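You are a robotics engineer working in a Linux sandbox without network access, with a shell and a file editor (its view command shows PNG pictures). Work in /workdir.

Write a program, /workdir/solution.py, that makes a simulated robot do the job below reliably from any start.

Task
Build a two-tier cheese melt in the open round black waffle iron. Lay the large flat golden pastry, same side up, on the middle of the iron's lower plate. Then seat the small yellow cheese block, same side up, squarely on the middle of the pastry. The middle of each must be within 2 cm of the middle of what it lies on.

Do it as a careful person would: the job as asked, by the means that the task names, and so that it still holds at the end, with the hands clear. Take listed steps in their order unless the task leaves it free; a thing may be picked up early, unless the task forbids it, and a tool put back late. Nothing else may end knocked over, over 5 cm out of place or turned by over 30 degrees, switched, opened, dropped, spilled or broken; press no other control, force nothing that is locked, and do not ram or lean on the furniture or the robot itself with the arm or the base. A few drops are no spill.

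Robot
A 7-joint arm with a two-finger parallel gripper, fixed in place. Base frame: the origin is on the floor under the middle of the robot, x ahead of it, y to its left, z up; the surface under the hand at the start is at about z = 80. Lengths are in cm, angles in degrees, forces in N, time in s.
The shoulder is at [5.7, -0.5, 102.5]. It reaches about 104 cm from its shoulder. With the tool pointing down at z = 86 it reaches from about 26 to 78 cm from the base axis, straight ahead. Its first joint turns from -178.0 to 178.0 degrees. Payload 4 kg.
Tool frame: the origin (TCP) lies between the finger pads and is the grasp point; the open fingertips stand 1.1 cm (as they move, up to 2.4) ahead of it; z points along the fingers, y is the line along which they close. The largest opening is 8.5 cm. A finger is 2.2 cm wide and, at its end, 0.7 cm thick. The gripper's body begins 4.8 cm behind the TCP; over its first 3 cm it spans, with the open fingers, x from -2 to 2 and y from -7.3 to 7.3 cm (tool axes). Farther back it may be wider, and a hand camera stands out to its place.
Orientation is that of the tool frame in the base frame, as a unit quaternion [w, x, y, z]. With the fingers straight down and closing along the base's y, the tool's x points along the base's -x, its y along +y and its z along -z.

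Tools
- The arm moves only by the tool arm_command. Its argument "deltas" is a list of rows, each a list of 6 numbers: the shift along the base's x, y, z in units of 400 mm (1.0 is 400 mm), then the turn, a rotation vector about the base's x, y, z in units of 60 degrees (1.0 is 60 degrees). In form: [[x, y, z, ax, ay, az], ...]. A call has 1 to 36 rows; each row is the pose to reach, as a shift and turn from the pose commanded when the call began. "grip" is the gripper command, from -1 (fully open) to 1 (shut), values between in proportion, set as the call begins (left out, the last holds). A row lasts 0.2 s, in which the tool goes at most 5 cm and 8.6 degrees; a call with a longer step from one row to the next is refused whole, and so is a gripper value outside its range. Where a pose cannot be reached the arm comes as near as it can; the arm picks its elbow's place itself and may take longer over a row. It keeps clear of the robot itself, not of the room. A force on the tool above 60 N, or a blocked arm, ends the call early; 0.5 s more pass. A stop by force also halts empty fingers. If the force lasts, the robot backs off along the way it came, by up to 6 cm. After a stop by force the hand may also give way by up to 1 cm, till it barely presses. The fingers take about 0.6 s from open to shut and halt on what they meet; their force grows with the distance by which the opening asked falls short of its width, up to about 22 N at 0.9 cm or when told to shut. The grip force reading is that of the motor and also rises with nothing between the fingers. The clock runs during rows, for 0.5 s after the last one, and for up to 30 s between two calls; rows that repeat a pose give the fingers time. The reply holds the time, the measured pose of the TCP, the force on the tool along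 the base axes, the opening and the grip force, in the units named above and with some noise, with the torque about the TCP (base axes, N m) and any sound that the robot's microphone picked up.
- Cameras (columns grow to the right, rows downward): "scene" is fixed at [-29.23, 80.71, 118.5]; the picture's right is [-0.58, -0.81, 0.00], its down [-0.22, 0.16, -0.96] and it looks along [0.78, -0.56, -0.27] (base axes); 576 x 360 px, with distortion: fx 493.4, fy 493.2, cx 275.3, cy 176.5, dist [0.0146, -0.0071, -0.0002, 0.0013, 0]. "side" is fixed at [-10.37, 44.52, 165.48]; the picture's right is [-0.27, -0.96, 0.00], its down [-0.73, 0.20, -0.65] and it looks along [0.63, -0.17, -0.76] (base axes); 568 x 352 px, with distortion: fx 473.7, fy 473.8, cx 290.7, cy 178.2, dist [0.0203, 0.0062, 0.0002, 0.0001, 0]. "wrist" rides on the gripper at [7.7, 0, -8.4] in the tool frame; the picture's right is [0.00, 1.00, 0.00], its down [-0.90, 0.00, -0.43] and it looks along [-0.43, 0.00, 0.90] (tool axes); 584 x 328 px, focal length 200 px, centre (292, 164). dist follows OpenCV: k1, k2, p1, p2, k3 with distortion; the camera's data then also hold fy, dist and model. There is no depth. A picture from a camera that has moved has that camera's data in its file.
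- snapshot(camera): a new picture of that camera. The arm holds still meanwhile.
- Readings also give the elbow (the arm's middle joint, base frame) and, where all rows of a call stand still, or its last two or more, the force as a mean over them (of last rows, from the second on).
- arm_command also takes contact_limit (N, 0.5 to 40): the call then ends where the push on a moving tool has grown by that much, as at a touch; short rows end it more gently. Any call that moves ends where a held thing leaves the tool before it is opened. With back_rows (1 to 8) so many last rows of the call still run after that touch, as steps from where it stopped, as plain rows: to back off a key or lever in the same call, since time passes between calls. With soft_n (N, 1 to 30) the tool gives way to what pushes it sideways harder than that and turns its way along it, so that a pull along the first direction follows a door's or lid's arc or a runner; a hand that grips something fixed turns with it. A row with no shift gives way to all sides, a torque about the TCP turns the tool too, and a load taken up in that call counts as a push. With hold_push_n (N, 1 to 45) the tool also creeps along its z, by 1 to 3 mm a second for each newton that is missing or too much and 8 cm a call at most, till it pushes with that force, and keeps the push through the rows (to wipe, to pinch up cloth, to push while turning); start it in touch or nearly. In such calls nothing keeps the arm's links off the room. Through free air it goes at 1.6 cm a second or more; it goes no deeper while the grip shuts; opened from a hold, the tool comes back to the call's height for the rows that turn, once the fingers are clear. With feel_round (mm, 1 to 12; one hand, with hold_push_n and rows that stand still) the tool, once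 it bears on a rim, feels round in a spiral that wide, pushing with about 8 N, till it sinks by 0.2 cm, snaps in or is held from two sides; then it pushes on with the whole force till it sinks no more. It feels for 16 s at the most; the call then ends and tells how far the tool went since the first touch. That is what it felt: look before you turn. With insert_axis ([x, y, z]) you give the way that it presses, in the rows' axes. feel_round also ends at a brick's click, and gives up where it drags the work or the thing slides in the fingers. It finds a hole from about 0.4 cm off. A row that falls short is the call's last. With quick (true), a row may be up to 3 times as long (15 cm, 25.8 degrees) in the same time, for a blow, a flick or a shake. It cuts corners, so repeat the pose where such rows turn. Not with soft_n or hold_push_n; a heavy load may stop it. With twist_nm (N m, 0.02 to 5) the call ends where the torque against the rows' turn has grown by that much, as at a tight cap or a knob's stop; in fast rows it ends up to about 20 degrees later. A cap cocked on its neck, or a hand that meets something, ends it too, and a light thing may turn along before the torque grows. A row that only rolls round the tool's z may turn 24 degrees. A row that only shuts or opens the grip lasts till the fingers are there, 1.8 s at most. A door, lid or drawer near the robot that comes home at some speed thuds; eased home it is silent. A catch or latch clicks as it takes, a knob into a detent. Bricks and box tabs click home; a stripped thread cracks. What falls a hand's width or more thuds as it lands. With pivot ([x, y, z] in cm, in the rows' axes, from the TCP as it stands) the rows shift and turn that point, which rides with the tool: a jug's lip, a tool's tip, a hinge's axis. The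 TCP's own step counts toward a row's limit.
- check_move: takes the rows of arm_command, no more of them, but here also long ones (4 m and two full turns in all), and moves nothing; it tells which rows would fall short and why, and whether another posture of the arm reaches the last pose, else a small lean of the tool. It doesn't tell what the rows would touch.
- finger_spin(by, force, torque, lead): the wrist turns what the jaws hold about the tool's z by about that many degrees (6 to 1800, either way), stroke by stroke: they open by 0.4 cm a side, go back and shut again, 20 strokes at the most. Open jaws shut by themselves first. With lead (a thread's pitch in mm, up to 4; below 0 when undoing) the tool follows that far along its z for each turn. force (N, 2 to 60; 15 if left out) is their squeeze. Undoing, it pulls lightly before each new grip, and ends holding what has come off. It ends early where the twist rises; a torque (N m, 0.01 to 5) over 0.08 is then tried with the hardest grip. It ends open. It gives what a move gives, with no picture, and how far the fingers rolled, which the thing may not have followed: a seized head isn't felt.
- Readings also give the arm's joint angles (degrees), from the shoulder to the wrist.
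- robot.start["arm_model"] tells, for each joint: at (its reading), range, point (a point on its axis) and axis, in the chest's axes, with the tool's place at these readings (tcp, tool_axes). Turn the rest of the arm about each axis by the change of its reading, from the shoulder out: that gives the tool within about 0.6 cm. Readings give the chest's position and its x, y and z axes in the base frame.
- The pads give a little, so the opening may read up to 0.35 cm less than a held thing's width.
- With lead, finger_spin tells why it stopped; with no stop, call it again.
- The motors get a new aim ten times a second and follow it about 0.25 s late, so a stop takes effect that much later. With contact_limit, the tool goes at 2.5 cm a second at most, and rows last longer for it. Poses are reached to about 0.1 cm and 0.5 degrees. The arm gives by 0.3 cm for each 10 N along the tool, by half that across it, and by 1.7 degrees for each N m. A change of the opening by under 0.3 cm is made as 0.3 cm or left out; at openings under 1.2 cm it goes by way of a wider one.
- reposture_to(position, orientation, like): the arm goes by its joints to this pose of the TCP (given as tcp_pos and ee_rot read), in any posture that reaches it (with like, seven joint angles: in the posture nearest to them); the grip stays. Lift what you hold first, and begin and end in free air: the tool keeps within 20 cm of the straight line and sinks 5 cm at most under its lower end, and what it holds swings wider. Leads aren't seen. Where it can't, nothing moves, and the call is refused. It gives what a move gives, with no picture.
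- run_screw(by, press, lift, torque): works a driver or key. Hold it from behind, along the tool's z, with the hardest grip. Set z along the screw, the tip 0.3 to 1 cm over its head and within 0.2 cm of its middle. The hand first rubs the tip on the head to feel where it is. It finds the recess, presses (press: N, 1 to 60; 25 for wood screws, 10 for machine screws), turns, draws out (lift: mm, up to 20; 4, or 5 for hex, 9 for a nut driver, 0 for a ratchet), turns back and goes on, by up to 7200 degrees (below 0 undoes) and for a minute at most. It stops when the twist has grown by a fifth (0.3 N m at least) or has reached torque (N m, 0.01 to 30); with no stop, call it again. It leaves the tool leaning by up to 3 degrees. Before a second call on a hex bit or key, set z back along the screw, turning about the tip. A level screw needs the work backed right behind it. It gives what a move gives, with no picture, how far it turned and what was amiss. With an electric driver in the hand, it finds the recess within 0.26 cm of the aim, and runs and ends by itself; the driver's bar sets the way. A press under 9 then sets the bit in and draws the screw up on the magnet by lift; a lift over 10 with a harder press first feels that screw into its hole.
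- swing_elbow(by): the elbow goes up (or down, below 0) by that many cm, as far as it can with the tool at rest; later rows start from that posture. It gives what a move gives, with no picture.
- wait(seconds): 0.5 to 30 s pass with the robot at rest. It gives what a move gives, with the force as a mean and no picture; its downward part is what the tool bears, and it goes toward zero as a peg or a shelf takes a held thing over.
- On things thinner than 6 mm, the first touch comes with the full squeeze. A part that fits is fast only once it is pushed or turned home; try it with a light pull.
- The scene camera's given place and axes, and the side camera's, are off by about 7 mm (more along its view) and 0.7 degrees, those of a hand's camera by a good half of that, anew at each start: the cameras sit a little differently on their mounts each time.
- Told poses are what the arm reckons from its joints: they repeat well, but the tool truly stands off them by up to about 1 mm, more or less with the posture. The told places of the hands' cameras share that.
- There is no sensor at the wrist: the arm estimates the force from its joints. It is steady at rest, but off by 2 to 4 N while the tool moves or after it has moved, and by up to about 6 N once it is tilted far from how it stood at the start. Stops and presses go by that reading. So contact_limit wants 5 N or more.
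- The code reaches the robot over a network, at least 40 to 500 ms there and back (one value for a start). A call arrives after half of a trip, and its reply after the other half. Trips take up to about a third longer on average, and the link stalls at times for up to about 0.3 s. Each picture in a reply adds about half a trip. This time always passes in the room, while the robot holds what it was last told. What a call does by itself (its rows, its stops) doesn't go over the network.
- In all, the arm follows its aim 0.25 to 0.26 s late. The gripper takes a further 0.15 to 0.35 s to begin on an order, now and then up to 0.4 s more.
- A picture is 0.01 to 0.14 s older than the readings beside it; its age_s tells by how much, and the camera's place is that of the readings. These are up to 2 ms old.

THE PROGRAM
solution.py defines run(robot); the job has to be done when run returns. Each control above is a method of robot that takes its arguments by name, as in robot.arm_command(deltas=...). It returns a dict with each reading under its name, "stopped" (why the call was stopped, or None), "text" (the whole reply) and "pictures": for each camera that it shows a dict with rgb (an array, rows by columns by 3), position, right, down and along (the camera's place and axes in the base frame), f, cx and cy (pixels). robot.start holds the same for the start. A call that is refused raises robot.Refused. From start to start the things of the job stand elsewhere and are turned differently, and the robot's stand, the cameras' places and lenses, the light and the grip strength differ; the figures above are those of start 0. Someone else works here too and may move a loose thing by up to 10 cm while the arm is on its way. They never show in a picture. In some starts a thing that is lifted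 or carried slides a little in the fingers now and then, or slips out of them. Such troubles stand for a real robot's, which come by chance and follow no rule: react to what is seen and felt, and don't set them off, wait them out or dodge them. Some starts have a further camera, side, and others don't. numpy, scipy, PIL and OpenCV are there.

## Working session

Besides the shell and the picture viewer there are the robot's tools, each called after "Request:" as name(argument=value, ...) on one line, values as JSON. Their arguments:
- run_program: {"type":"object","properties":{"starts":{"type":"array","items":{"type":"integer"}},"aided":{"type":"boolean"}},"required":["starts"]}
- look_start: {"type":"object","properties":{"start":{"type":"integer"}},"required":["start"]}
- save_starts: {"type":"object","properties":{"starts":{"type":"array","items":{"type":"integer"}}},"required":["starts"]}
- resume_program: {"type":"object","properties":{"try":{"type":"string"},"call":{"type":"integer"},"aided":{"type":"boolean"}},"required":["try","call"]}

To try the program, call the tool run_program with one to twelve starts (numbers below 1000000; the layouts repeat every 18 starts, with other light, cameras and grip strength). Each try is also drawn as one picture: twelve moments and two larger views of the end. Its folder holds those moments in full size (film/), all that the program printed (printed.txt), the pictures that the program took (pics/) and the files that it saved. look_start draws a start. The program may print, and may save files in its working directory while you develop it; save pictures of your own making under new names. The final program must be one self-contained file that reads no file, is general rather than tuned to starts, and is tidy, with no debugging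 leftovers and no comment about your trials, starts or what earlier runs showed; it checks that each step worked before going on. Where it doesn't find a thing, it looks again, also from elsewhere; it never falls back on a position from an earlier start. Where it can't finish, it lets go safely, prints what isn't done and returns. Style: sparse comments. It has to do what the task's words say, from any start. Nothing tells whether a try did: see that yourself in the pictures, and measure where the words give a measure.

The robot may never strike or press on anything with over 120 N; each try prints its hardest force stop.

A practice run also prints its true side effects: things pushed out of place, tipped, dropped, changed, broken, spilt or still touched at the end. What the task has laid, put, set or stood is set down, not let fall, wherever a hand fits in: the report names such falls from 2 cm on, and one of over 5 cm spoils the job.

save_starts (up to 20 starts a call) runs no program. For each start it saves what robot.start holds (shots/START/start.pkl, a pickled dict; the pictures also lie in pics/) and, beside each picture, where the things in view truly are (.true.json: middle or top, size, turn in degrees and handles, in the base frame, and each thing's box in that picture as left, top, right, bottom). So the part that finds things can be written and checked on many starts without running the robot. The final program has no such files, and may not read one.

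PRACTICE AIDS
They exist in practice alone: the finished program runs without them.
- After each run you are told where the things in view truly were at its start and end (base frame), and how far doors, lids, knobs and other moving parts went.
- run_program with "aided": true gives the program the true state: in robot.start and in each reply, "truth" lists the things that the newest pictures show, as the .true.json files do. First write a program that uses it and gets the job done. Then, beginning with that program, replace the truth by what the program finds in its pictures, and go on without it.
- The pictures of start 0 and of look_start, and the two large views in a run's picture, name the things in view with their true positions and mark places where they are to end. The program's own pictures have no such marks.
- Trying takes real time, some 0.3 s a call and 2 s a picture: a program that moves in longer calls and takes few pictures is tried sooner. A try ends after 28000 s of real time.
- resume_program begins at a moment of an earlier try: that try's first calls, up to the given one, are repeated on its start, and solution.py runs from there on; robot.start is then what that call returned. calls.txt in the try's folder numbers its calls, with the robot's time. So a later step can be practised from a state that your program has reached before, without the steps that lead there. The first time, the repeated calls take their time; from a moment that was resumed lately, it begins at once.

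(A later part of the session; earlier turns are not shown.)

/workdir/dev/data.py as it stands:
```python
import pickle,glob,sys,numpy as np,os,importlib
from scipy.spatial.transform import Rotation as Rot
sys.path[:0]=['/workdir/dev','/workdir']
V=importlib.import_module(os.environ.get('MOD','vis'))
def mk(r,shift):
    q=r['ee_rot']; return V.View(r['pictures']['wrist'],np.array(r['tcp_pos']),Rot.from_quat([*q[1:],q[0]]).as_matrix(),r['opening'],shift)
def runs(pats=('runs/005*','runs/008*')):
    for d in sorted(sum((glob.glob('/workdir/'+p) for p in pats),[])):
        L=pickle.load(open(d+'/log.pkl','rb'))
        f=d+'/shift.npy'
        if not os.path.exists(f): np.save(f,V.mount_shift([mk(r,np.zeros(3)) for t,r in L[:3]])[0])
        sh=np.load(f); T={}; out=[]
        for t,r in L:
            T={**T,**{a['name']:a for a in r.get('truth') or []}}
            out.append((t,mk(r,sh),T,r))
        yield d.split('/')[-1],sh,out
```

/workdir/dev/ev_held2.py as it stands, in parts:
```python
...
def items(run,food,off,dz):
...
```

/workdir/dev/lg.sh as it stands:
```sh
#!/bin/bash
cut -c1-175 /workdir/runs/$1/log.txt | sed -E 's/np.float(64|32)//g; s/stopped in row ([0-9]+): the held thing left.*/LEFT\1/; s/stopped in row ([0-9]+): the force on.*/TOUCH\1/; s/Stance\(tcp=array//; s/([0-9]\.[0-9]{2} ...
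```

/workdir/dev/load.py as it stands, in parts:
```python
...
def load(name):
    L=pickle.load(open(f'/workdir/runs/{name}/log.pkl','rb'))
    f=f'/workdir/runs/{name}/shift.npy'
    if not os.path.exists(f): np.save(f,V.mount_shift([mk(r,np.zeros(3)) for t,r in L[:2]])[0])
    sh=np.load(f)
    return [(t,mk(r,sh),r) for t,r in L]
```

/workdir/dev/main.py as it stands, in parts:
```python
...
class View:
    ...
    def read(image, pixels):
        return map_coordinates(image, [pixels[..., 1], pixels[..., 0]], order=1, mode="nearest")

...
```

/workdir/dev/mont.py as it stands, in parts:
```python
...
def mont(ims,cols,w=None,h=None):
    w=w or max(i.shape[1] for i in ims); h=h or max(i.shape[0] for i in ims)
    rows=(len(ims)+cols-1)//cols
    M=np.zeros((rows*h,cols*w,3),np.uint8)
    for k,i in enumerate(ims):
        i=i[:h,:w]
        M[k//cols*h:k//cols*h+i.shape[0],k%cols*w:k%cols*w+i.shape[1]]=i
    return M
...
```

```bash
cd /workdir && sed -n 600,832p dev/main.py
```

```text
                for k in shares(np.linalg.norm(skew) / 6 - 0.2)]
        for goal in stances:
            shift, turn, tip = goal.tcp - start.tcp, goal.yaw - start.yaw, goal.lean - start.lean
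            for k in shares(max(np.linalg.norm(shift) / step, np.hypot(turn, tip) / 7, 1)):
                stance = Stance(start.tcp + k * shift, start.yaw + k * turn, start.lean + k * tip)
                path.append(Pose(stance.tcp, stance.tool))
            start = goal
        return path

    def move(self, *stances, step=4.0, **options):
        """Go through the stances in straight lines; tell whether the last was reached."""
        path = self.path_through(stances, step)
        for first in range(0, len(path), 24):
            part = path[first:first + 24]
            shifts = np.array([pose.centre - self.tcp for pose in part])
            turns = Rotation.from_matrix([pose.turn @ self.tool.T for pose in part]).as_rotvec(degrees=True)
            self.note(self.robot.arm_command(deltas=np.c_[shifts / 40, turns / 60].tolist(), **options))
            error = Rotation.from_matrix(part[-1].turn @ self.tool.T).magnitude()
            if self.reply["stopped"] or np.linalg.norm(part[-1].centre - self.tcp) > 0.6 or np.degrees(error) > 3:
                return False
        return True

    def grip(self, opening):
        self.note(self.robot.arm_command(deltas=[[0.0] * 6] * 3, grip=1 - 2 * opening / MAX_OPENING))

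    def steady_grip(self):
        """The grip force, once the fingers have come to rest."""
        readings = [(self.opening, self.grip_force)]
        for _ in range(8):
            self.note(self.robot.wait(seconds=0.5))
            readings.append((self.opening, self.grip_force))
            if len(readings) > 2 and (np.ptp(readings[-3:], axis=0) < (0.1, 1.5)).all():
                break
        return np.median(readings[-3:], axis=0)[1]

    def view_of(self, reply):
        return View(reply["pictures"]["wrist"], self.tcp, self.tool, self.opening, self.shift)

    def look(self):
        return self.view_of(self.robot.snapshot(camera="wrist"))


# ---------------------------------------------------------------- choosing a grasp

HAND_BULK = np.vstack([grid((6.0, 9.7), (-2.0, 2.0), (-7.0, -10.5)),
                       grid((-5.7,), (-2.0, 2.0), (-8.4, -12.0)),
                       grid((-4.5, 0.0, 4.5), (-3.0, 3.0), (-11.0, -16.0, -21.0, -26.0))])


def grasp_stance(food, pose, yaw, lean):
    """Puts the lowest point of the pads beside the food's middle, so that it stays balanced if it slides."""
    stance = Stance(pose.centre - (food.size[2] / 2 - food.tip_gap) * UP, yaw, lean)
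    lowest = np.array([-PAD_HALF_WIDTH if lean else 0.0, 0.0, tip_length(max(food.closing[-1], 4.5))])
    return stance.to(stance.tcp - stance.tool @ lowest + (0.2 if lean else 0.0) * unit(yaw))


def finger_room(food, grasp):
    """Points that cover where the open fingers come down, level with the TCP."""
    sides = food.opening / 2 + np.arange(-0.3, 2.3, 0.2)
    return grasp.tcp + grid(np.arange(-1.6, 1.7, 0.4), np.r_[-sides, sides], (0.0,)) @ grasp.tool.T


def overlap(food, pose, room):
    """Share of the room that this food takes up, from the fingertips upward."""
    columns = pose.local(room[:, None] + np.arange(-1, 6)[:, None] * UP)
    return (np.abs(columns) < np.array(food.size) / 2).all(2).any(1).mean()


def clutter(view, food, pose, room):
    """Share of the room that shows sharp edges other than the food's own."""
    pixels = view.project(room)
    other = (depth_within(view, food, pose, pixels) < -4) & view.shows(pixels)
    slope = np.hypot(*np.gradient(cv2.GaussianBlur(view.grey, (0, 0), 0.8)))
    return (other & (view.read(slope, pixels) > 0.06)).mean()


def crowding(food, stance, iron, pail):
    """A cost for coming near the iron's lid and rim, the pail, or other things beside the iron."""
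    points = stance.tcp + np.vstack([*hand_parts(food.opening), HAND_BULK]) @ stance.tool.T
    ahead, aside, z = iron.ahead(points), np.abs(iron.left(points)), points[:, 2]
    lid_face = LID_BACK - (z - COUNTER_Z - LID_HEIGHT) * np.tan(np.radians(LID_LEAN))
    into_lid = (ahead - lid_face + 1.0)[(aside < LID_RADIUS) & (z < COUNTER_Z + 28)]
    on_rim = (np.abs(apart(points, iron.centre) - 8.7) < 1.0) & (z < RIM_TOP)
    beside = (ahead + 15)[(aside > 9.0) & (aside < 32) & (z < COUNTER_Z + (17 if pail is None else 10))]
    cost = 4 * into_lid.max(initial=0) + 3 * on_rim.any() + 0.3 * beside.max(initial=0)
    if pail is not None:
        wall = np.interp(z, (COUNTER_Z, PAIL_TOP - 4), (PAIL_FOOT, PAIL_RADIUS))
        cost += 4 * (wall + 0.7 - apart(points, pail))[z < PAIL_TOP + 2].max(initial=0)
    return cost


def way_aside(view, cheese, pastry, iron):
    """The shift that takes the cheese block away from the pastry, over bare counter in front of the appliances."""
    def cost(turn):
        spot = cheese.centre + distance * unit(away + turn)
        room = spot + grid(np.arange(-4, 4.1, 0.4), np.arange(-4, 4.1, 0.4), (0.0,))
        return 40 * clutter(view, CHEESE, cheese, room) + max(0, abs(iron.ahead(spot) + 26) - 6) + abs(turn) / 60

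    distance, away = 7.0, np.degrees(np.arctan2(*(cheese.centre - pastry.centre)[1::-1]))
    return distance * unit(away + min(range(-75, 76, 15), key=cost))


def grasps(food, pose):
    """The reachable ways to grip the food, each with a cost that favours an upright, unstrained wrist."""
    bearing = azimuth(pose.centre)
    for turn in np.arange(0, 360, food.symmetry):
        yaw = bearing - 180 + wrap(pose.yaw + turn - bearing + 180)
        strain = max(0, yaw - bearing + 8, bearing - 270 - yaw)
        for lean in (0, 30, 38, 46, 54):
            grasp = grasp_stance(food, pose, yaw, lean)
            if all(REACH[0] < s.stretch < REACH[1] for s in (grasp, grasp.to(grasp.tcp + 2.5 * UP))):
                yield lean / 15 + strain / 3 + 0.5 * (turn % 180 != 0), grasp


# ---------------------------------------------------------------- the job

LANE = -22.0          # the way along the counter, this far in front of the plate's middle
HOVER = 11.0          # over a grasp, for a first look
CARRY_LIFT = 5.3      # clears the loose blocks on the counter
FIRM_GRIP, WEAK_GRIP, NO_GRIP = 1.6, 0.7, 0.4
PASTRY_TOP = 2.1
AIMED_MISS, ALLOWED_MISS = 1.1, 1.7
SURVEY_Z = 116.0
SURVEY_POINTS = ((33, 35), (42, 20), (28, 50), (44, 38), (22, 30), (42, -2), (36, -24))


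class Unfinished(Exception):
    pass


class Slipped(Unfinished):
    pass


@dataclass
class Hold:
    """A food in the fingers; the poses are in the tool frame."""
    food: Food
    squeezed: Food
    taken_at: Stance
    gripped: Pose
    hanging: Pose
    sag: float = 0.0  # how much lower it reaches than when it was gripped


class Job:
    def __init__(self, robot):
        self.arm = Arm(robot)
        self.view = self.arm.view_of(robot.start)
        self.iron = None
        self.pail = None
        self.hold = None
        self.poses = dict.fromkeys(TIERS)
        self.placed = dict.fromkeys(TIERS, False)

    # Looking

    def look(self):
        self.view = self.arm.look()
        return self.view

    def overviews(self):
        """Views from high over one part of the counter after another."""
        for x, y in SURVEY_POINTS:
            point = np.array([x, y, SURVEY_Z])
            self.travel(Stance(point, min(0, azimuth(point) - 15)))
            yield self.look()

    def survey(self):
        yield self.view
        yield from self.overviews()

    def calibrate(self):
        views = [self.view]
        if self.arm.opening < MAX_OPENING - 0.15:
            self.arm.grip(MAX_OPENING)
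            views = []
        for view in self.overviews():
            views.append(view)
            shift, score = mount_shift(views)
            if score > 0.6:
                self.arm.shift = shift
                view.origin = view.origin + view.tool @ shift
                return
        raise Unfinished("the hand camera does not show the fingers")

    def find_iron(self):
        for view in self.survey():
            rough = spot_iron(view)
            if rough is None:
                continue
            over = Stance(rough.at(-11, 0, SURVEY_Z - 9), rough.heading)
            if self.arm.tcp[2] > SURVEY_Z - 5:
                self.arm.move(over.to(rough.at(-16, 0, SURVEY_Z - 3)))
            self.travel(over)
            exact = refine_iron(self.look(), spot_iron(self.view) or rough)
            if exact is not None:
                pail = spot_pail(self.view, exact)
                self.iron, self.pail = exact, self.pail if pail is None else pail
                return
        raise Unfinished("the waffle iron was not found")

    def supports(self, food):
        levels = [(PLATE_Z, lambda p: apart(p, self.iron.centre) < 7.0),
                  (COUNTER_Z, lambda p: apart(p, SHOULDER) < 100 and p[0] > 12)]
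        pastry = self.poses[PASTRY]
        if food is CHEESE and pastry is not None:
            top = pastry.centre[2] - PASTRY.size[2] / 2 + PASTRY_TOP
            levels.insert(0, (top, lambda p: (np.abs(pastry.local(p)[:2]) < np.array(PASTRY.size[:2]) / 2).all()))
        return levels

    def spot(self, food, view, missed=()):
        """The food's pose in this view, or None."""
        def is_plausible(pose):
            if food is CHEESE and self.poses[PASTRY] is not None and is_bare_pastry(view, pose, self.poses[PASTRY]):
                return False
            return not behind_pail(view, self.pail, pose.centre)

        for pose in spot_food(view, food, self.supports(food), self.poses[food], is_plausible):
            if sum(apart(pose.centre, place) < 3 for place in missed) < 2:
                self.poses[food] = pose
                return pose
        return None

    def find(self, food, missed=()):
        """Search the counter; places where the food was twice sought in vain come last."""
        for places in (missed, ()):
            if any(self.spot(food, view, places) for view in self.survey()):
                return
        raise Unfinished(f"the {food.name} was not found")

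    def inspect(self, last):
        """Look into the iron, again from farther off if in doubt, and judge the tiers up to the last one laid."""
```

```bash
cd /workdir && cat dev/main.py dev/wrap.py > solution.py && python -c "import ast;ast.parse(open('solution.py').read())" && echo ok
```

```text
ok
```

Request:
run_program(starts=[6015])

```text
start 6015: the program ran to its end; ended at 88 s after 78 calls; force stops 0; side effects: none; picture: runs/061_start6015/film.png
truly, at the start (base frame, cm): cheese pastry middle [41.9, 60.5, 81.1], turned -90.0 degrees; waffle iron plate top [58.5, 31.5, 84.1], turned -90.0 degrees; yellow cheese block middle [37.3, 40.3, 81.7], turned -110.0 degrees; white cheese piece middle [30.0, 19.0, 81.5], turned -90.0 degrees; party grill middle [56.5, 1.0, 84.6], turned -86.0 degrees; grill tray middle [52.2, 0.9, 82.2], slid to 0.0 (shut 0.0, open 19.0); waffle iron lid middle [67.9, 31.5, 95.5], turned to 84.0 degrees (shut 0.0, open 84.0); waffle iron middle [57.9, 31.5, 83.0], turned -90.0 degrees; olive tongs arm middle [59.7, 53.5, 88.8], turned to -0.0 degrees (shut 0.0, open 7.0); olives pail middle [61.0, 51.8, 87.5], turned -28.0 degrees
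truly, at the end (base frame, cm): cheese pastry middle [46.2, 54.9, 81.1], turned -96.0 degrees; waffle iron plate top [58.5, 31.5, 84.1], turned -90.0 degrees; yellow cheese block middle [37.3, 40.3, 81.7], turned -110.0 degrees; waffle iron lid middle [67.9, 31.5, 95.5], turned to 84.0 degrees (shut 0.0, open 84.0); waffle iron middle [57.9, 31.5, 83.0], turned -90.0 degrees; olive tongs arm middle [61.0, 52.2, 88.4], turned to -0.0 degrees (shut 0.0, open 7.0); white cheese piece middle [30.0, 19.0, 81.5], turned -90.0 degrees; olive tongs middle [62.8, 54.3, 90.2], turned -85.0 degrees; olives pail middle [62.3, 51.6, 87.5], turned -24.0 degrees; party grill middle [56.5, 1.0, 84.6], turned -86.0 degrees; grill tray middle [52.2, 0.9, 82.2], slid to 0.0 (shut 0.0, open 19.0)
truly, parts that move: grill tray slides from 0 (shut) to 190 (open) mm: 0 at the start, 0 to 0 on the way, 0 at the end; waffle iron lid turns from 0 (shut) to 84 (open) degrees: 84 at the start, 84 to 84 on the way, 84 at the end; olive tongs arm turns from 0 (shut) to 7 (open) degrees: -0 at the start, -0 to -0 on the way, -0 at the end
Stopped: the pastry could not be gripped.
The pastry is NOT in place.
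The cheese block is NOT in place.
```

View /workdir/runs/061_start6015/film.png

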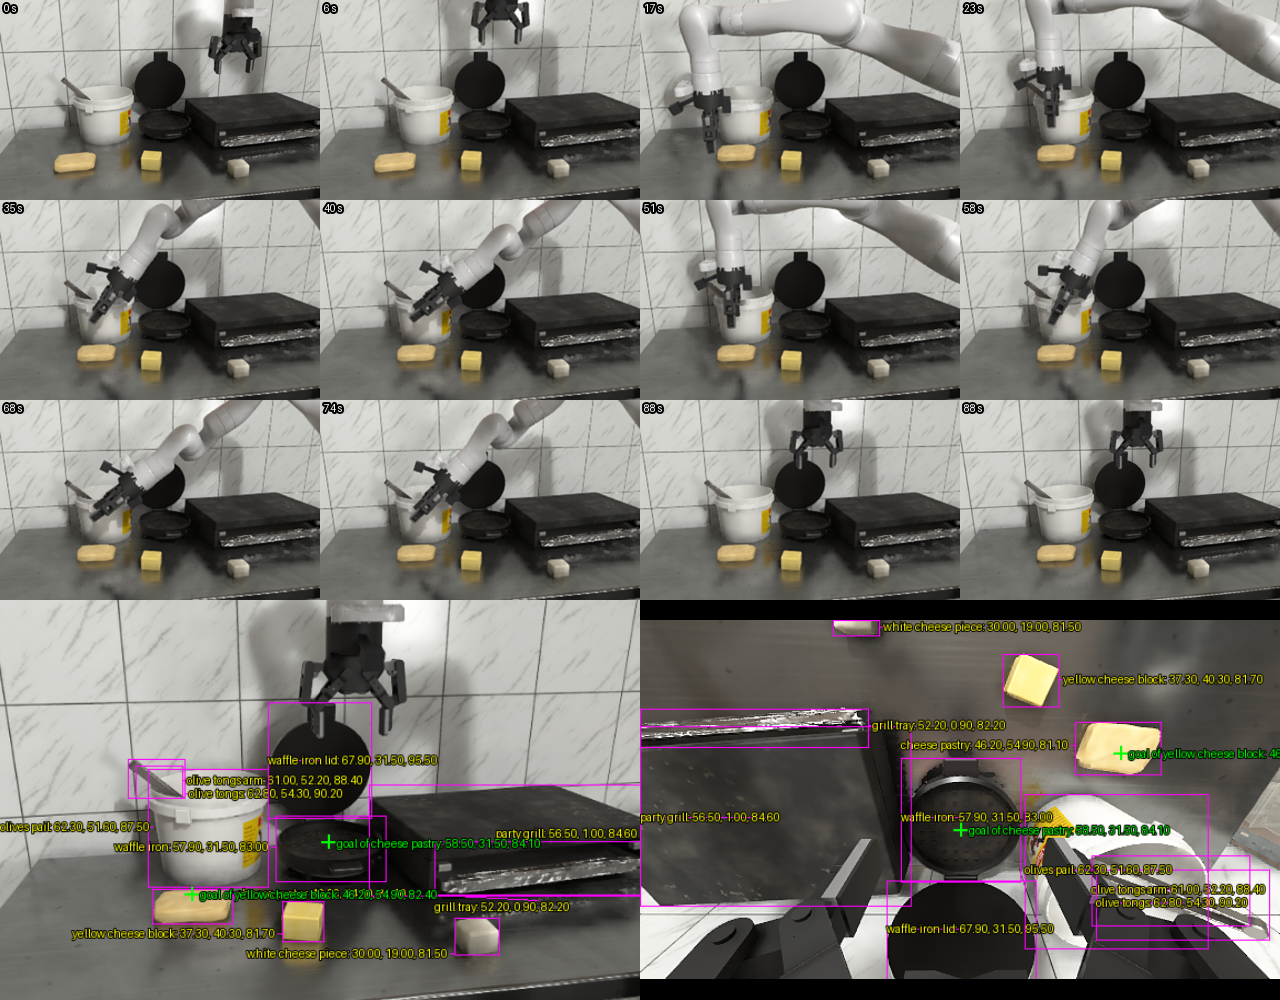

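```bash
cd /workdir && bash dev/lg.sh 061_start6015 1 260
```

```text
travel 2.1 [32.87, 35.06, 116.02] F [0.4, -1.6, -1.1] o 8.53 0.2 j [25, 24, -48, 63, 18, 100, 113] el [21, 6, 141]  
  pic 1 overviews
    mount_shift (array([-0.33, -0.12,  0.5 ]), (0.94))
find_iron 5.6 [42.15, 31.84, 112.95] F [-0.3, -0.7, -0.8] o 8.53 0.0 j [18, 30, -46, 60, 21, 98, 123] el [26, 6, 139]  
travel 6.5 [47.07, 31.92, 107.05] F [-0.5, -0.4, -0.1] o 8.53 0.2 j [16, 35, -44, 62, 24, 91, 126] el [29, 6, 137]  
  pic 2 find_iron
    refine_iron Iron(centre=array([58.29, 31.61, 84.1 ]), heading=(0.0))
    spot_pail [60.79 51.71 80.  ]
    spot pastry [41.49 60.23 81.1 ] yaw 89.1 tilt 0 fit 0.98
    spot cheese block [37.2  40.29 81.75] yaw 69.0 tilt 0 fit 0.99
    choose_grasp ([41.49, 60.23, 81.97]), yaw=(-90.90), lean=0)
travel 11.8 [41.18, 59.85, 92.98] F [0.0, -2.9, 0.5] o 8.53 0.2 j [58, 67, -16, 14, 15, 99, 27] el [27, 32, 119]  
  pic 3 aim
    spot pastry [41.76 60.61 81.1 ] yaw 90.3 tilt 0 fit 0.96
    choose_grasp ([41.76, 60.61, 81.97]), yaw=(-89.71), lean=0)
    spot cheese block [37.25 40.21 81.75] yaw 163.6 tilt 0 fit 0.89
grip 14.0 [41.27, 59.81, 92.98] F [0.7, -1.5, 1.4] o 8.53 0.1 j [58, 67, -16, 14, 15, 99, 28] el [27, 32, 119]  
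descend 17.4 [41.78, 60.66, 86.88] F [-0.2, -1.5, 2.0] o 8.53 0.1 j [57, 69, -16, 23, 15, 90, 28] el [28, 32, 118]  
  pic 4 descend
    spot pastry [46.   55.13 81.1 ] yaw 85.3 tilt 0 fit 0.96
    choose_grasp ([46.  , 55.13, 81.97]), yaw=(-94.72), lean=0)
travel 20.0 [45.94, 55.12, 92.99] F [-2.6, -0.5, 1.2] o 8.53 0.1 j [51, 61, -15, 28, 13, 92, 28] el [30, 28, 123]  
  pic 5 aim
    spot pastry [46.05 55.   81.1 ] yaw 84.3 tilt 0 fit 0.98
    choose_grasp ([46.05, 55.  , 81.97]), yaw=(-95.68), lean=0)
    spot cheese block [37.28 40.22 81.75] yaw 70.0 tilt 0 fit 0.93
grip 21.6 [45.94, 55.11, 93.0] F [-1.8, -0.5, 1.1] o 8.53 0.1 j [51, 61, -15, 28, 13, 92, 27] el [30, 28, 123]  
descend 23.0 [46.0, 55.09, 91.76] F [-0.7, 0.2, 1.4] o 8.53 0.5 j [50, 61, -15, 30, 13, 89, 27] el [30, 28, 123] TOUCH5
descend 24.5 [46.0, 55.16, 91.71] F [-2.1, -0.3, 2.5] o 8.53 0.2 j [50, 61, -15, 31, 13, 88, 27] el [30, 28, 123] TOUCH5
  pic 6 descend
    spot pastry [46.04 55.01 81.1 ] yaw 84.7 tilt 0 fit 0.97
    choose_grasp ([46.03, 54.85, 82.28]), yaw=(-95.34), lean=30)
travel 26.5 [46.12, 54.8, 93.33] F [-0.9, -1.2, -0.1] o 8.53 0.0 j [30, 44, -29, 76, 3, 40, 36] el [31, 14, 133]  
  pic 7 aim
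    spot pastry [46.1  54.94 81.1 ] yaw 84.0 tilt 0 fit 0.96
    choose_grasp ([46.08, 54.79, 82.28]), yaw=(-95.99), lean=30)
    spot cheese block None
grip 28.0 [46.07, 54.84, 93.3] F [-0.9, -0.9, 0.0] o 8.53 0.0 j [30, 44, -29, 76, 3, 40, 36] el [31, 14, 133]  
descend 29.4 [46.09, 54.83, 92.52] F [-0.4, -1.4, 1.2] o 8.53 0.4 j [31, 44, -28, 77, 4, 38, 35] el [31, 15, 133] TOUCH4
descend 30.8 [46.1, 54.86, 92.61] F [-1.9, -1.8, 1.4] o 8.53 0.0 j [31, 44, -28, 76, 3, 38, 35] el [31, 14, 133] TOUCH4
  pic 8 descend
    spot pastry [46.1  54.95 81.1 ] yaw 84.3 tilt 0 fit 0.97
    choose_grasp ([46.06, 54.5 , 82.26]), yaw=(-95.73), lean=38)
travel 31.9 [46.05, 54.48, 93.28] F [-0.2, -1.2, -0.6] o 8.53 0.1 j [22, 44, -36, 85, 0, 27, 41] el [33, 10, 133]  
  pic 9 aim
    spot pastry [46.14 54.9  81.1 ] yaw 83.8 tilt 0 fit 0.96
    choose_grasp ([46.09, 54.45, 82.26]), yaw=(-96.16), lean=38)
    spot cheese block None
grip 33.4 [46.07, 54.47, 93.26] F [0.2, -1.2, -0.2] o 8.53 0.1 j [22, 44, -36, 85, 0, 27, 41] el [33, 10, 133]  
descend 34.6 [46.12, 54.46, 92.99] F [-0.6, 0.2, 0.2] o 8.53 0.0 j [23, 44, -35, 86, 0, 26, 41] el [33, 11, 133] TOUCH3
descend 35.9 [46.07, 54.46, 93.01] F [-0.1, 0.1, 0.3] o 8.53 0.6 j [23, 44, -36, 86, 0, 25, 41] el [33, 11, 133] TOUCH4
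  pic 10 descend
    spot pastry [46.14 54.93 81.1 ] yaw 84.1 tilt 0 fit 0.96
    choose_grasp ([46.03, 53.91, 82.11]), yaw=(-95.90), lean=54)
travel 37.2 [45.89, 54.27, 93.78] F [-1.5, 4.1, 10.3] o 8.53 0.1 j [7, 52, -54, 98, 0, 5, 53] el [39, 3, 129]  
  pic 11 aim
    spot pastry [46.15 54.9  81.1 ] yaw 83.8 tilt 0 fit 0.96
    choose_grasp ([46.04, 53.88, 82.11]), yaw=(-96.22), lean=54)
    spot cheese block None
grip 38.6 [45.89, 54.25, 93.78] F [-1.9, 3.6, 10.6] o 8.53 0.7 j [7, 52, -54, 97, 0, 6, 53] el [39, 3, 129]  
descend 39.8 [45.87, 54.3, 93.74] F [0.2, -1.3, -0.2] o 8.53 0.0 j [7, 52, -53, 98, 0, 5, 53] el [39, 3, 129] TOUCH3
descend 41.0 [45.99, 54.31, 93.91] F [0.1, 0.0, 0.2] o 8.53 0.4 j [7, 52, -54, 97, 0, 6, 53] el [39, 3, 129] TOUCH3
  pic 12 descend
    spot pastry [46.18 54.9  81.1 ] yaw 83.8 tilt 0 fit 0.96
    choose_grasp ([46.1 , 54.16, 82.21]), yaw=(-96.16), lean=46)
travel 42.1 [45.96, 54.17, 93.46] F [-1.4, 1.5, 5.9] o 8.53 0.7 j [14, 47, -45, 92, -2, 15, 48] el [36, 7, 132]  
  pic 13 aim
    spot pastry [46.17 54.92 81.1 ] yaw 83.8 tilt 0 fit 0.97
    choose_grasp ([46.09, 54.18, 82.21]), yaw=(-96.16), lean=46)
    spot cheese block None
grip 43.6 [45.97, 54.18, 93.43] F [-2.1, 0.8, 4.5] o 8.53 0.3 j [15, 46, -44, 92, -2, 15, 47] el [35, 7, 132]  
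descend 44.7 [45.97, 54.16, 93.41] F [-1.2, -1.4, 2.1] o 8.53 0.3 j [15, 46, -44, 93, -2, 15, 47] el [35, 7, 132] TOUCH3
descend 46.0 [46.0, 54.17, 93.46] F [-1.0, 0.2, 2.3] o 8.53 0.2 j [14, 46, -44, 92, -2, 15, 47] el [35, 7, 132] TOUCH3
  pic 14 descend
    spot pastry [46.17 54.92 81.1 ] yaw 83.2 tilt 0 fit 0.94
    choose_grasp ([46.17, 54.92, 81.97]), yaw=(-96.78), lean=0)
travel 48.3 [46.26, 54.93, 92.96] F [0.0, 0.7, -0.5] o 8.53 0.0 j [50, 62, -14, 26, 12, 93, 26] el [30, 28, 123]  
  pic 15 aim
    spot pastry [46.03 54.97 81.1 ] yaw 84.2 tilt 0 fit 0.97
    choose_grasp ([46.03, 54.97, 81.97]), yaw=(-95.80), lean=0)
    spot cheese block [37.29 40.19 81.75] yaw 70.2 tilt 0 fit 0.90
grip 49.8 [46.24, 54.92, 92.94] F [0.0, -0.6, 0.1] o 8.53 0.1 j [50, 62, -14, 26, 12, 93, 26] el [30, 28, 123]  
descend 51.4 [46.14, 54.96, 91.62] F [0.2, -0.4, 2.9] o 8.53 0.0 j [51, 61, -14, 31, 12, 89, 25] el [30, 28, 123] TOUCH5
descend 52.9 [46.19, 54.92, 91.59] F [0.2, 0.1, 1.5] o 8.53 0.3 j [50, 61, -14, 32, 13, 88, 26] el [30, 28, 123] TOUCH5
  pic 16 descend
    spot pastry [46.08 54.98 81.1 ] yaw 84.3 tilt 0 fit 0.97
    choose_grasp ([46.06, 54.82, 82.28]), yaw=(-95.72), lean=30)
travel 54.8 [46.09, 54.79, 93.24] F [-0.2, -1.5, 0.4] o 8.53 0.0 j [30, 44, -28, 76, 2, 39, 36] el [31, 14, 133]  
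  pic 17 aim
    spot pastry [46.13 54.92 81.1 ] yaw 83.9 tilt 0 fit 0.97
    choose_grasp ([46.11, 54.76, 82.28]), yaw=(-96.10), lean=30)
    spot cheese block None
grip 56.3 [46.08, 54.8, 93.21] F [-0.4, -1.4, 0.4] o 8.53 0.0 j [30, 44, -28, 76, 2, 39, 36] el [31, 14, 133]  
descend 57.6 [46.05, 54.83, 92.58] F [-0.6, -0.4, 1.9] o 8.53 0.1 j [31, 44, -28, 77, 2, 38, 36] el [31, 14, 133] TOUCH4
descend 59.1 [46.07, 54.81, 92.56] F [-0.4, -2.0, 1.4] o 8.53 0.4 j [31, 44, -28, 77, 2, 37, 35] el [31, 14, 133] TOUCH5
  pic 18 descend
    spot pastry [46.12 54.93 81.1 ] yaw 83.8 tilt 0 fit 0.97
    choose_grasp ([46.07, 54.48, 82.26]), yaw=(-96.15), lean=38)
travel 60.2 [46.02, 54.45, 93.16] F [1.1, -0.8, -0.5] o 8.53 0.1 j [23, 44, -35, 84, -1, 28, 42] el [33, 11, 133]  
  pic 19 aim
    spot pastry [46.16 54.91 81.1 ] yaw 84.0 tilt 0 fit 0.94
    choose_grasp ([46.12, 54.46, 82.26]), yaw=(-96.03), lean=38)
    spot cheese block None
grip 61.8 [46.07, 54.45, 93.16] F [1.1, -0.3, -1.0] o 8.53 0.0 j [23, 44, -35, 84, -1, 28, 42] el [33, 11, 133]  
descend 62.9 [46.12, 54.48, 92.97] F [0.7, -0.4, 0.0] o 8.53 0.0 j [23, 44, -35, 85, -1, 26, 42] el [33, 11, 133] TOUCH3
descend 64.2 [46.12, 54.47, 92.95] F [0.4, 0.0, 0.8] o 8.53 0.4 j [23, 44, -34, 86, -1, 25, 41] el [33, 11, 133] TOUCH4
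  pic 20 descend
    spot pastry [46.17 54.92 81.1 ] yaw 83.6 tilt 0 fit 0.94
    choose_grasp ([46.05, 53.9 , 82.11]), yaw=(-96.41), lean=54)
travel 65.5 [45.91, 54.16, 93.67] F [-2.4, 1.9, 6.7] o 8.53 0.4 j [7, 52, -53, 98, -1, 4, 54] el [38, 3, 129]  
  pic 21 aim
    spot pastry [46.18 54.89 81.1 ] yaw 83.8 tilt 0 fit 0.96
    choose_grasp ([46.07, 53.87, 82.11]), yaw=(-96.21), lean=54)
    spot cheese block None
grip 67.0 [45.91, 54.16, 93.68] F [-2.5, 1.7, 7.0] o 8.53 0.2 j [7, 52, -53, 98, -1, 4, 54] el [38, 3, 129]  
descend 68.1 [45.92, 54.18, 93.72] F [0.2, -1.9, 0.4] o 8.53 0.0 j [7, 52, -53, 98, -1, 4, 54] el [39, 3, 129] TOUCH3
descend 69.3 [45.87, 54.18, 93.82] F [-0.7, -0.5, 2.1] o 8.53 0.1 j [7, 52, -54, 98, -1, 4, 53] el [39, 3, 129] TOUCH3
  pic 22 descend
    spot pastry [46.2  54.89 81.1 ] yaw 84.0 tilt 0 fit 0.96
    choose_grasp ([46.12, 54.15, 82.21]), yaw=(-95.95), lean=46)
travel 70.4 [46.13, 54.18, 93.39] F [-2.3, -1.3, 6.4] o 8.53 0.6 j [14, 47, -44, 92, -2, 15, 48] el [36, 7, 132]  
  pic 23 aim
    spot pastry [46.16 54.93 81.1 ] yaw 84.0 tilt 0 fit 0.97
    choose_grasp ([46.09, 54.19, 82.21]), yaw=(-96.03), lean=46)
    spot cheese block None
grip 71.8 [46.13, 54.16, 93.36] F [-1.8, -0.5, 5.5] o 8.53 0.0 j [15, 46, -44, 92, -2, 15, 48] el [35, 7, 132]  
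descend 72.9 [46.24, 54.14, 93.34] F [0.4, -1.5, 2.4] o 8.53 0.2 j [14, 47, -44, 92, -2, 15, 48] el [36, 7, 132] TOUCH3
descend 74.2 [46.2, 54.12, 93.32] F [-0.3, -2.3, 1.9] o 8.53 0.0 j [14, 47, -44, 92, -2, 15, 48] el [36, 7, 132] TOUCH4
  pic 24 descend
    spot pastry [46.2  54.93 81.1 ] yaw 83.3 tilt 0 fit 0.95
    choose_grasp ([46.2 , 54.93, 81.97]), yaw=(-96.73), lean=0)
travel 76.6 [46.16, 54.99, 92.99] F [-0.2, -2.0, 0.9] o 8.53 0.0 j [50, 62, -14, 26, 11, 93, 26] el [30, 28, 122]  
  pic 25 aim
    spot pastry [46.07 55.03 81.1 ] yaw 84.4 tilt 0 fit 0.97
    choose_grasp ([46.07, 55.03, 81.97]), yaw=(-95.64), lean=0)
    spot cheese block [37.27 40.18 81.75] yaw 69.3 tilt 0 fit 0.89
grip 78.1 [46.19, 54.98, 92.99] F [-0.2, -2.1, 1.1] o 8.53 0.2 j [50, 62, -14, 26, 11, 93, 26] el [30, 28, 122]  
descend 79.8 [46.21, 55.0, 91.26] F [1.4, -1.5, -1.0] o 8.53 0.0 j [50, 61, -14, 31, 12, 88, 26] el [30, 28, 123] TOUCH6
descend 82.0 [46.14, 55.0, 90.28] F [0.5, -1.3, 2.1] o 8.53 0.3 j [50, 61, -14, 33, 12, 86, 26] el [30, 28, 123] TOUCH8
  pic 26 descend
    spot pastry [46.07 54.99 81.1 ] yaw 84.3 tilt 0 fit 0.97
grip 83.3 [46.13, 54.99, 90.28] F [0.8, -1.2, 1.7] o 8.53 0.0 j [50, 61, -14, 33, 12, 86, 26] el [30, 28, 123]  
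travel 88.0 [46.24, 31.58, 106.01] F [0.3, -0.7, 0.7] o 8.53 0.0 j [18, 33, -39, 66, 20, 88, 127] el [28, 6, 138]  
```

```bash
cd /workdir && ls runs/061_start6015 runs/061_start6015/pics | head -60; head -20 runs/061_start6015/calls.txt | cut -c1-200; cat dev/mont.py; cat dev/load.py | head -40; ls shots | wc -l
```

```text
runs/061_start6015:
calls.txt
film
film.png
log.pkl
log.txt
pics
printed.txt
solution.py

runs/061_start6015/pics:
000_scene.json
000_scene.png
000_side.json
000_side.png
000_wrist.json
000_wrist.png
002_wrist.json
002_wrist.png
006_wrist.json
006_wrist.png
009_wrist.json
009_wrist.png
013_wrist.json
013_wrist.png
015_wrist.json
015_wrist.png
020_wrist.json
020_wrist.png
022_wrist.json
022_wrist.png
027_wrist.json
027_wrist.png
029_wrist.json
029_wrist.png
034_wrist.json
034_wrist.png
036_wrist.json
036_wrist.png
041_wrist.json
041_wrist.png
043_wrist.json
043_wrist.png
048_wrist.json
048_wrist.png
050_wrist.json
050_wrist.png
055_wrist.json
055_wrist.png
057_wrist.json
057_wrist.png
062_wrist.json
062_wrist.png
064_wrist.json
064_wrist.png
069_wrist.json
069_wrist.png
071_wrist.json
071_wrist.png
076_wrist.json
1 2.1 s arm_command
2 2.2 s snapshot
3 5.6 s arm_command
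4 6.5 s arm_command
5 6.6 s snapshot
6 11.8 s arm_command
7 11.9 s snapshot
8 14.0 s arm_command
9 17.4 s arm_command
10 17.4 s snapshot
11 20.0 s arm_command
12 20.0 s snapshot
13 21.6 s arm_command
14 23.0 s arm_command
15 24.5 s arm_command
16 24.6 s snapshot
17 26.5 s arm_command
18 26.5 s snapshot
19 28.0 s arm_command
20 29.4 s arm_command
import pickle,sys,cv2,numpy as np
def mont(ims,cols,w=None,h=None):
    w=w or max(i.shape[1] for i in ims); h=h or max(i.shape[0] for i in ims)
    rows=(len(ims)+cols-1)//cols
    M=np.zeros((rows*h,cols*w,3),np.uint8)
    for k,i in enumerate(ims):
        i=i[:h,:w]
        M[k//cols*h:k//cols*h+i.shape[0],k%cols*w:k%cols*w+i.shape[1]]=i
    return M
if __name__=='__main__':
    st=[int(a) for a in sys.argv[3:]]
    cam=sys.argv[1]
    ims=[]
    for s in st:
        d=pickle.load(open(f'shots/{s}/start.pkl','rb'))
        if cam not in d['pictures']: continue
        im=np.ascontiguousarray(d['pictures'][cam]['rgb'][:,:,::-1])
        cv2.putText(im,str(s),(5,20),0,0.7,(0,0,255),2)
        ims.append(im)
    cv2.imwrite(sys.argv[2],mont(ims,3))
import os; os.environ['MOD']='main'
from data import *
import re
def load(name):
    L=pickle.load(open(f'/workdir/runs/{name}/log.pkl','rb'))
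    f=f'/workdir/runs/{name}/shift.npy'
    if not os.path.exists(f): np.save(f,V.mount_shift([mk(r,np.zeros(3)) for t,r in L[:2]])[0])
    sh=np.load(f)
    return [(t,mk(r,sh),r) for t,r in L]
218
```

```bash
cd /workdir && python - <<'E'
import json,glob,numpy as np
for s in range(18):
    fs=sorted(glob.glob(f'shots/{s}/pics/*.true.json'))
    d={}
    for f in fs:
        t=json.load(open(f))
        if s==0 and f==fs[0]: print(json.dumps(t)[:1500])
        for th in (t if isinstance(t,list) else t.get('things',[])):
            d[th.get('name')]=th
    print(s,[(k[:8],[round(x) for x in (v.get('middle') or v.get('top'))[:2]],v.get('turn') or v.get('turned')) for k,v in d.items() if k in('cheese pastry','yellow cheese block','white cheese piece','olives pail','party grill','waffle iron')])
E
```

```text
{"time_s": 0.0, "things": [{"name": "cheese pastry", "centre": [42.9, 62.6, 81.1], "size": [11.0, 7.0, 2.2], "yaw": -90.0, "tilt": 0, "foot_top_z": [80.0, 82.2], "box": [51, 275, 131, 317]}, {"name": "waffle iron plate", "top": [58.5, 26.5, 84.1], "size": [12.0, 12.0], "yaw": -90.0}, {"name": "yellow cheese block", "centre": [34.9, 22.7, 81.7], "size": [5.0, 4.5, 3.5], "yaw": -2.0, "tilt": 0, "foot_top_z": [80.0, 83.5], "box": [305, 233, 340, 263]}, {"name": "party grill", "centre": [56.5, -4.0, 84.6], "size": [40.0, 25.0, 9.2], "yaw": -86.0, "tilt": 0, "foot_top_z": [80.0, 89.2], "box": [253, 149, 438, 231]}, {"name": "grill tray", "centre": [52.2, -4.1, 82.2], "handles": [[42.0, -5.0, 83.2]], "moves": "slides", "axis": [-1.0, -0.07, 0.0], "now": 0.0, "shut_open": [0.0, 19.0], "box": [329, 183, 433, 227]}, {"name": "waffle iron lid", "centre": [67.9, 26.5, 95.5], "handles": [[66.3, 26.5, 106.3]], "moves": "turns", "axis": [0.0, 1.0, 0.0], "pivot": [68.1, 26.5, 85.6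], "now": 84.0, "shut_open": [0.0, 84.0], "box": [179, 96, 254, 190]}, {"name": "white cheese piece", "centre": [30.0, 14.0, 81.5], "size": [4.5, 4.0, 3.0], "yaw": -90.0, "tilt": 0, "foot_top_z": [80.0, 83.0], "box": [360, 236, 390, 261]}, {"name": "waffle iron", "centre": [57.9, 26.5, 83.0], "size": [18.8, 22.3, 6.0], "yaw": -90.0, "tilt": 0, "foot_top_z": [80.0, 86.0], "box": [195, 186, 283, 237]}, {"name": "olive tongs arm", "centre": [59.7, 48.5, 88.8], "moves": "turns", "axis": [0.06, -0.72, 0.69], "pivot": [6Traceback (most recent call last):
  File "<stdin>", line 10, in <module>
TypeError: 'NoneType' object is not subscriptable
```

```bash
cd /workdir && python - <<'E'
import json,glob,numpy as np,pickle
L={}
for s in range(18):
    fs=sorted(glob.glob(f'shots/{s}/pics/*.true.json'))
    d={}
    for f in fs:
        t=json.load(open(f))
        for th in t['things']:
            if 'size' in th and 'centre' in th: d[th['name']]=th
    L[s]=d
    print(s,[(k[:7],[round(x) for x in v['centre'][:2]],round(v['yaw'])) for k,v in sorted(d.items()) if k in('cheese pastry','yellow cheese block','white cheese piece','olives pail','party grill','waffle iron')])
pickle.dump(L,open('dev/layouts.pkl','wb'))
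print({k:v['size'] for k,v in L[0].items()})
E
python - <<'E'
import cv2,sys
sys.path.insert(0,'/workdir/dev')
from mont import mont
ims=[cv2.imread(f'/workdir/runs/061_start6015/pics/{n}_wrist.png') for n in ('009','013','015','020')]
cv2.imwrite('/workdir/dev/a.png',mont(ims,2))
E
```

```text
0 [('cheese ', [43, 63], -90), ('olives ', [61, 47], -28), ('party g', [56, -4], -86), ('waffle ', [58, 26], -90), ('white c', [30, 14], -90), ('yellow ', [35, 23], -2)]
1 [('cheese ', [33, 71], -90), ('yellow ', [37, 35], 14)]
2 [('cheese ', [45, 49], -90), ('olives ', [66, 47], -28), ('waffle ', [63, 26], -90), ('white c', [35, 14], -90), ('yellow ', [33, 28], -115)]
3 [('cheese ', [42, 60], -90), ('white c', [30, 19], -90), ('yellow ', [37, 40], -110)]
4 [('cheese ', [46, 39], -90), ('white c', [40, 9], -90), ('yellow ', [38, 16], -179)]
5 [('cheese ', [38, 47], -90), ('olives ', [66, 47], -28), ('party g', [62, -4], -86), ('waffle ', [63, 26], -90), ('white c', [35, 14], -90), ('yellow ', [40, 30], -129)]
6 [('cheese ', [45, 69], -90), ('white c', [35, 14], -90), ('yellow ', [35, 40], 152)]
7 [('cheese ', [38, 45], -90), ('waffle ', [58, 22], -90), ('white c', [30, 9], -90), ('yellow ', [26, 26], -138)]
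8 [('cheese ', [40, 61], -90), ('party g', [62, -4], -86), ('waffle ', [63, 26], -90), ('white c', [35, 14], -90), ('yellow ', [40, 22], -144)]
9 [('cheese ', [37, 73], -90), ('white c', [35, 14], -90), ('yellow ', [35, 34], -127)]
10 [('cheese ', [52, 62], -90), ('white c', [35, 9], -90), ('yellow ', [34, 28], -97)]
11 [('cheese ', [33, 43], -90), ('white c', [30, 14], -90), ('yellow ', [35, 32], 132)]
12 [('cheese ', [45, 75], -90), ('party g', [62, 1], -86), ('waffle ', [63, 32], -90), ('white c', [35, 19], -90), ('yellow ', [36, 42], 145)]
13 [('cheese ', [31, 69], -90), ('party g', [56, -4], -86), ('waffle ', [58, 26], -90), ('white c', [30, 14], -90), ('yellow ', [32, 33], -34)]
14 [('cheese ', [40, 70], -90), ('yellow ', [28, 35], -60)]
15 [('cheese ', [35, 64], -90), ('olives ', [61, 47], -28), ('party g', [56, -4], -86), ('waffle ', [58, 26], -90), ('white c', [30, 14], -90), ('yellow ', [25, 34], 164)]
16 [('cheese ', [43, 51], -90), ('white c', [35, 14], -90), ('yellow ', [42, 17], -56)]
17 [('cheese ', [38, 76], -90), ('white c', [35, 19], -90), ('yellow ', [43, 38], -147)]
{'cheese pastry': [11.0, 7.0, 2.2], 'yellow cheese block': [5.0, 4.5, 3.5], 'party grill': [40.0, 25.0, 9.2], 'white cheese piece': [4.5, 4.0, 3.0], 'waffle iron': [18.8, 22.3, 6.0], 'olives pail': [18.8, 17.9, 15.0]}
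```

View /workdir/dev/a.png

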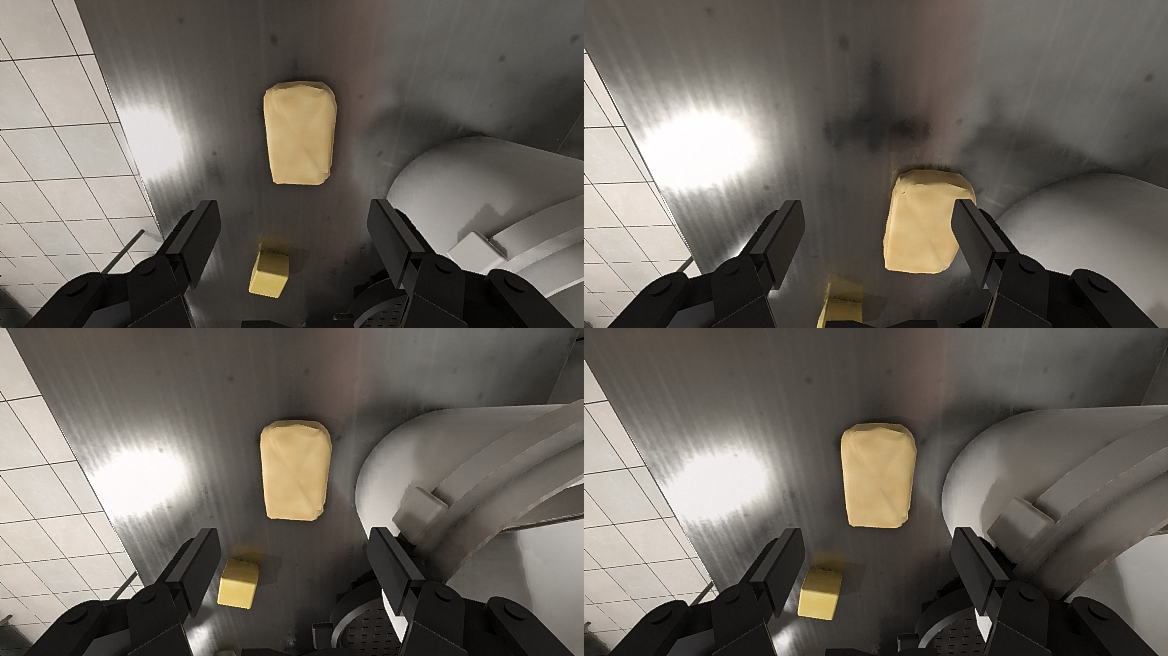

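```bash
cd /workdir && cp dev/main.py dev/main_v9_room.py && cp dev/main_v8.py solution.py && diff dev/main_v8.py dev/main.py; cat dev/data.py; cat dev/ev_hem.py; python - <<'E'
import pickle
d=pickle.load(open('/workdir/shots/0/start.pkl','rb'))
print(d['arm_model']['range'])
E
```

```text
656,657c656,657
< def clutter(view, food, pose, grasp):
<     """Share of sharp edges, other than the food's own, where the fingers come down."""
---
> def finger_room(food, grasp):
>     """Points that cover where the open fingers come down, level with the TCP."""
659,660c659,670
<     zone = grid(np.arange(-1.6, 1.7, 0.4), np.r_[-sides, sides], (0.0,))
<     pixels = view.project(grasp.tcp + zone @ grasp.tool.T)
---
>     return grasp.tcp + grid(np.arange(-1.6, 1.7, 0.4), np.r_[-sides, sides], (0.0,)) @ grasp.tool.T
> 
> 
> def overlap(food, pose, room):
>     """Share of the room that this food takes up, from the fingertips upward."""
>     columns = pose.local(room[:, None] + np.arange(-1, 6)[:, None] * UP)
>     return (np.abs(columns) < np.array(food.size) / 2).all(2).any(1).mean()
> 
> 
> def clutter(view, food, pose, room):
>     """Share of the room that shows sharp edges other than the food's own."""
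>     pixels = view.project(room)
680a691,701
> def way_aside(view, cheese, pastry, iron):
>     """The shift that takes the cheese block away from the pastry, over bare counter in front of the appliances."""
>     def cost(turn):
>         spot = cheese.centre + distance * unit(away + turn)
>         room = spot + grid(np.arange(-4, 4.1, 0.4), np.arange(-4, 4.1, 0.4), (0.0,))
>         return 40 * clutter(view, CHEESE, cheese, room) + max(0, abs(iron.ahead(spot) + 26) - 6) + abs(turn) / 60
> 
>     distance, away = 7.0, np.degrees(np.arctan2(*(cheese.centre - pastry.centre)[1::-1]))
>     return distance * unit(away + min(range(-75, 76, 15), key=cost))
> 
> 
879c900,903
<             cost += 25 * clutter(self.view, food, pose, grasp) + abs(grasp.yaw - now.yaw) / 150
---
>             room = finger_room(food, grasp)
>             cost += 25 * clutter(self.view, food, pose, room) + abs(grasp.yaw - now.yaw) / 150
>             if food is CHEESE:
>                 cost += 25 * overlap(PASTRY, self.poses[PASTRY], room)
934a959,976
>     def is_hemmed_in(self, grasp):
>         """Whether the cheese block stands on the counter where a finger has to go to grip the pastry."""
>         cheese = self.spot(CHEESE, self.view)
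>         return bool(cheese) and cheese.centre[2] < PLATE_Z and overlap(CHEESE, cheese, finger_room(PASTRY, grasp)) > 0
> 
>     def make_room(self):
>         """Slide the cheese block aside; a pastry that leans on it settles flat."""
>         shift = way_aside(self.view, self.poses[CHEESE], self.poses[PASTRY], self.iron)
>         self.pick_up(CHEESE)
>         start = self.arm.stance
>         spot = start.to(start.tcp + shift)
>         self.carry(start.raised(0.4), spot.raised(0.4), step=1.0)
>         self.poses[CHEESE] = self.hold.gripped.carried_by(Pose(spot.tcp, spot.tool))
>         self.set_down(spot)
>         self.withdraw()
>         self.look()
>         self.find(PASTRY)
> 
942a985,987
>                 if food is PASTRY and self.is_hemmed_in(grasp):
>                     self.make_room()
>                     continue
1061d1105
<             self.pick_up(food)
1062a1107
>                 self.pick_up(food)
import pickle,glob,sys,numpy as np,os,importlib
from scipy.spatial.transform import Rotation as Rot
sys.path[:0]=['/workdir/dev','/workdir']
V=importlib.import_module(os.environ.get('MOD','vis'))
def mk(r,shift):
    q=r['ee_rot']; return V.View(r['pictures']['wrist'],np.array(r['tcp_pos']),Rot.from_quat([*q[1:],q[0]]).as_matrix(),r['opening'],shift)
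def runs(pats=('runs/005*','runs/008*')):
    for d in sorted(sum((glob.glob('/workdir/'+p) for p in pats),[])):
        L=pickle.load(open(d+'/log.pkl','rb'))
        f=d+'/shift.npy'
        if not os.path.exists(f): np.save(f,V.mount_shift([mk(r,np.zeros(3)) for t,r in L[:3]])[0])
        sh=np.load(f); T={}; out=[]
        for t,r in L:
            T={**T,**{a['name']:a for a in r.get('truth') or []}}
            out.append((t,mk(r,sh),T,r))
        yield d.split('/')[-1],sh,out
from ev_new import *
def one(c):
    d,sh,a,b=c; L=pickle.load(open(d+'/log.pkl','rb')); out=[]
    k=[i for i,(t,r) in enumerate(L) if t=='aim'][0]; cen=np.array(a[1])
    j=job(None,None,cen); ov=mk(L[1][1],sh); j.spot(V.PASTRY,ov); c0=j.spot(V.CHEESE,ov)
    j.view=mk(L[k][1],sh); p=j.spot(V.PASTRY,j.view)
    if p is None or c0 is None: return [(d[-12:],'skip')]
    g=min(V.grasps(V.PASTRY,p),key=lambda o:o[0])[1]; h=j.is_hemmed_in(g); c1=j.poses[V.CHEESE]
    return [(d[-12:],h,c0.centre,c1.centre,c1.fit,p.centre)] if h or V.apart(c0.centre,c1.centre)>1.5 else []
if __name__=='__main__':
    for r in sum(Pool(2).map(one,pickle.load(open('cases.pkl','rb'))),[]): print(r)
    R='060_start6015'; sh=np.array([-.4,-.1,.5])
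    for i in (43,54,64,95,159,176,185):
        j=job(V.Pose.flat([37.5,46,81.1],160),V.Pose.flat([37.3,40.3,81.75],-110),[58.5,31.5]); j.view=v=pic(R,i,sh); p=j.spot(V.PASTRY,v)
        g=min(V.grasps(V.PASTRY,p),key=lambda o:o[0])[1]
        class A: stance=V.Stance(v.tcp,-23)
        j.arm=A; h=j.is_hemmed_in(g)
        print(i,h,j.poses[V.CHEESE].centre,V.way_aside(v,j.poses[V.CHEESE],p,j.iron),j.choose_grasp(V.CHEESE,[]))
[[-175.0, 175.0], [-126.0, 126.0], [-175.0, 175.0], [2.0, 145.0], [-175.0, 175.0], [-117.0, 117.0], [-175.0, 175.0]]
```

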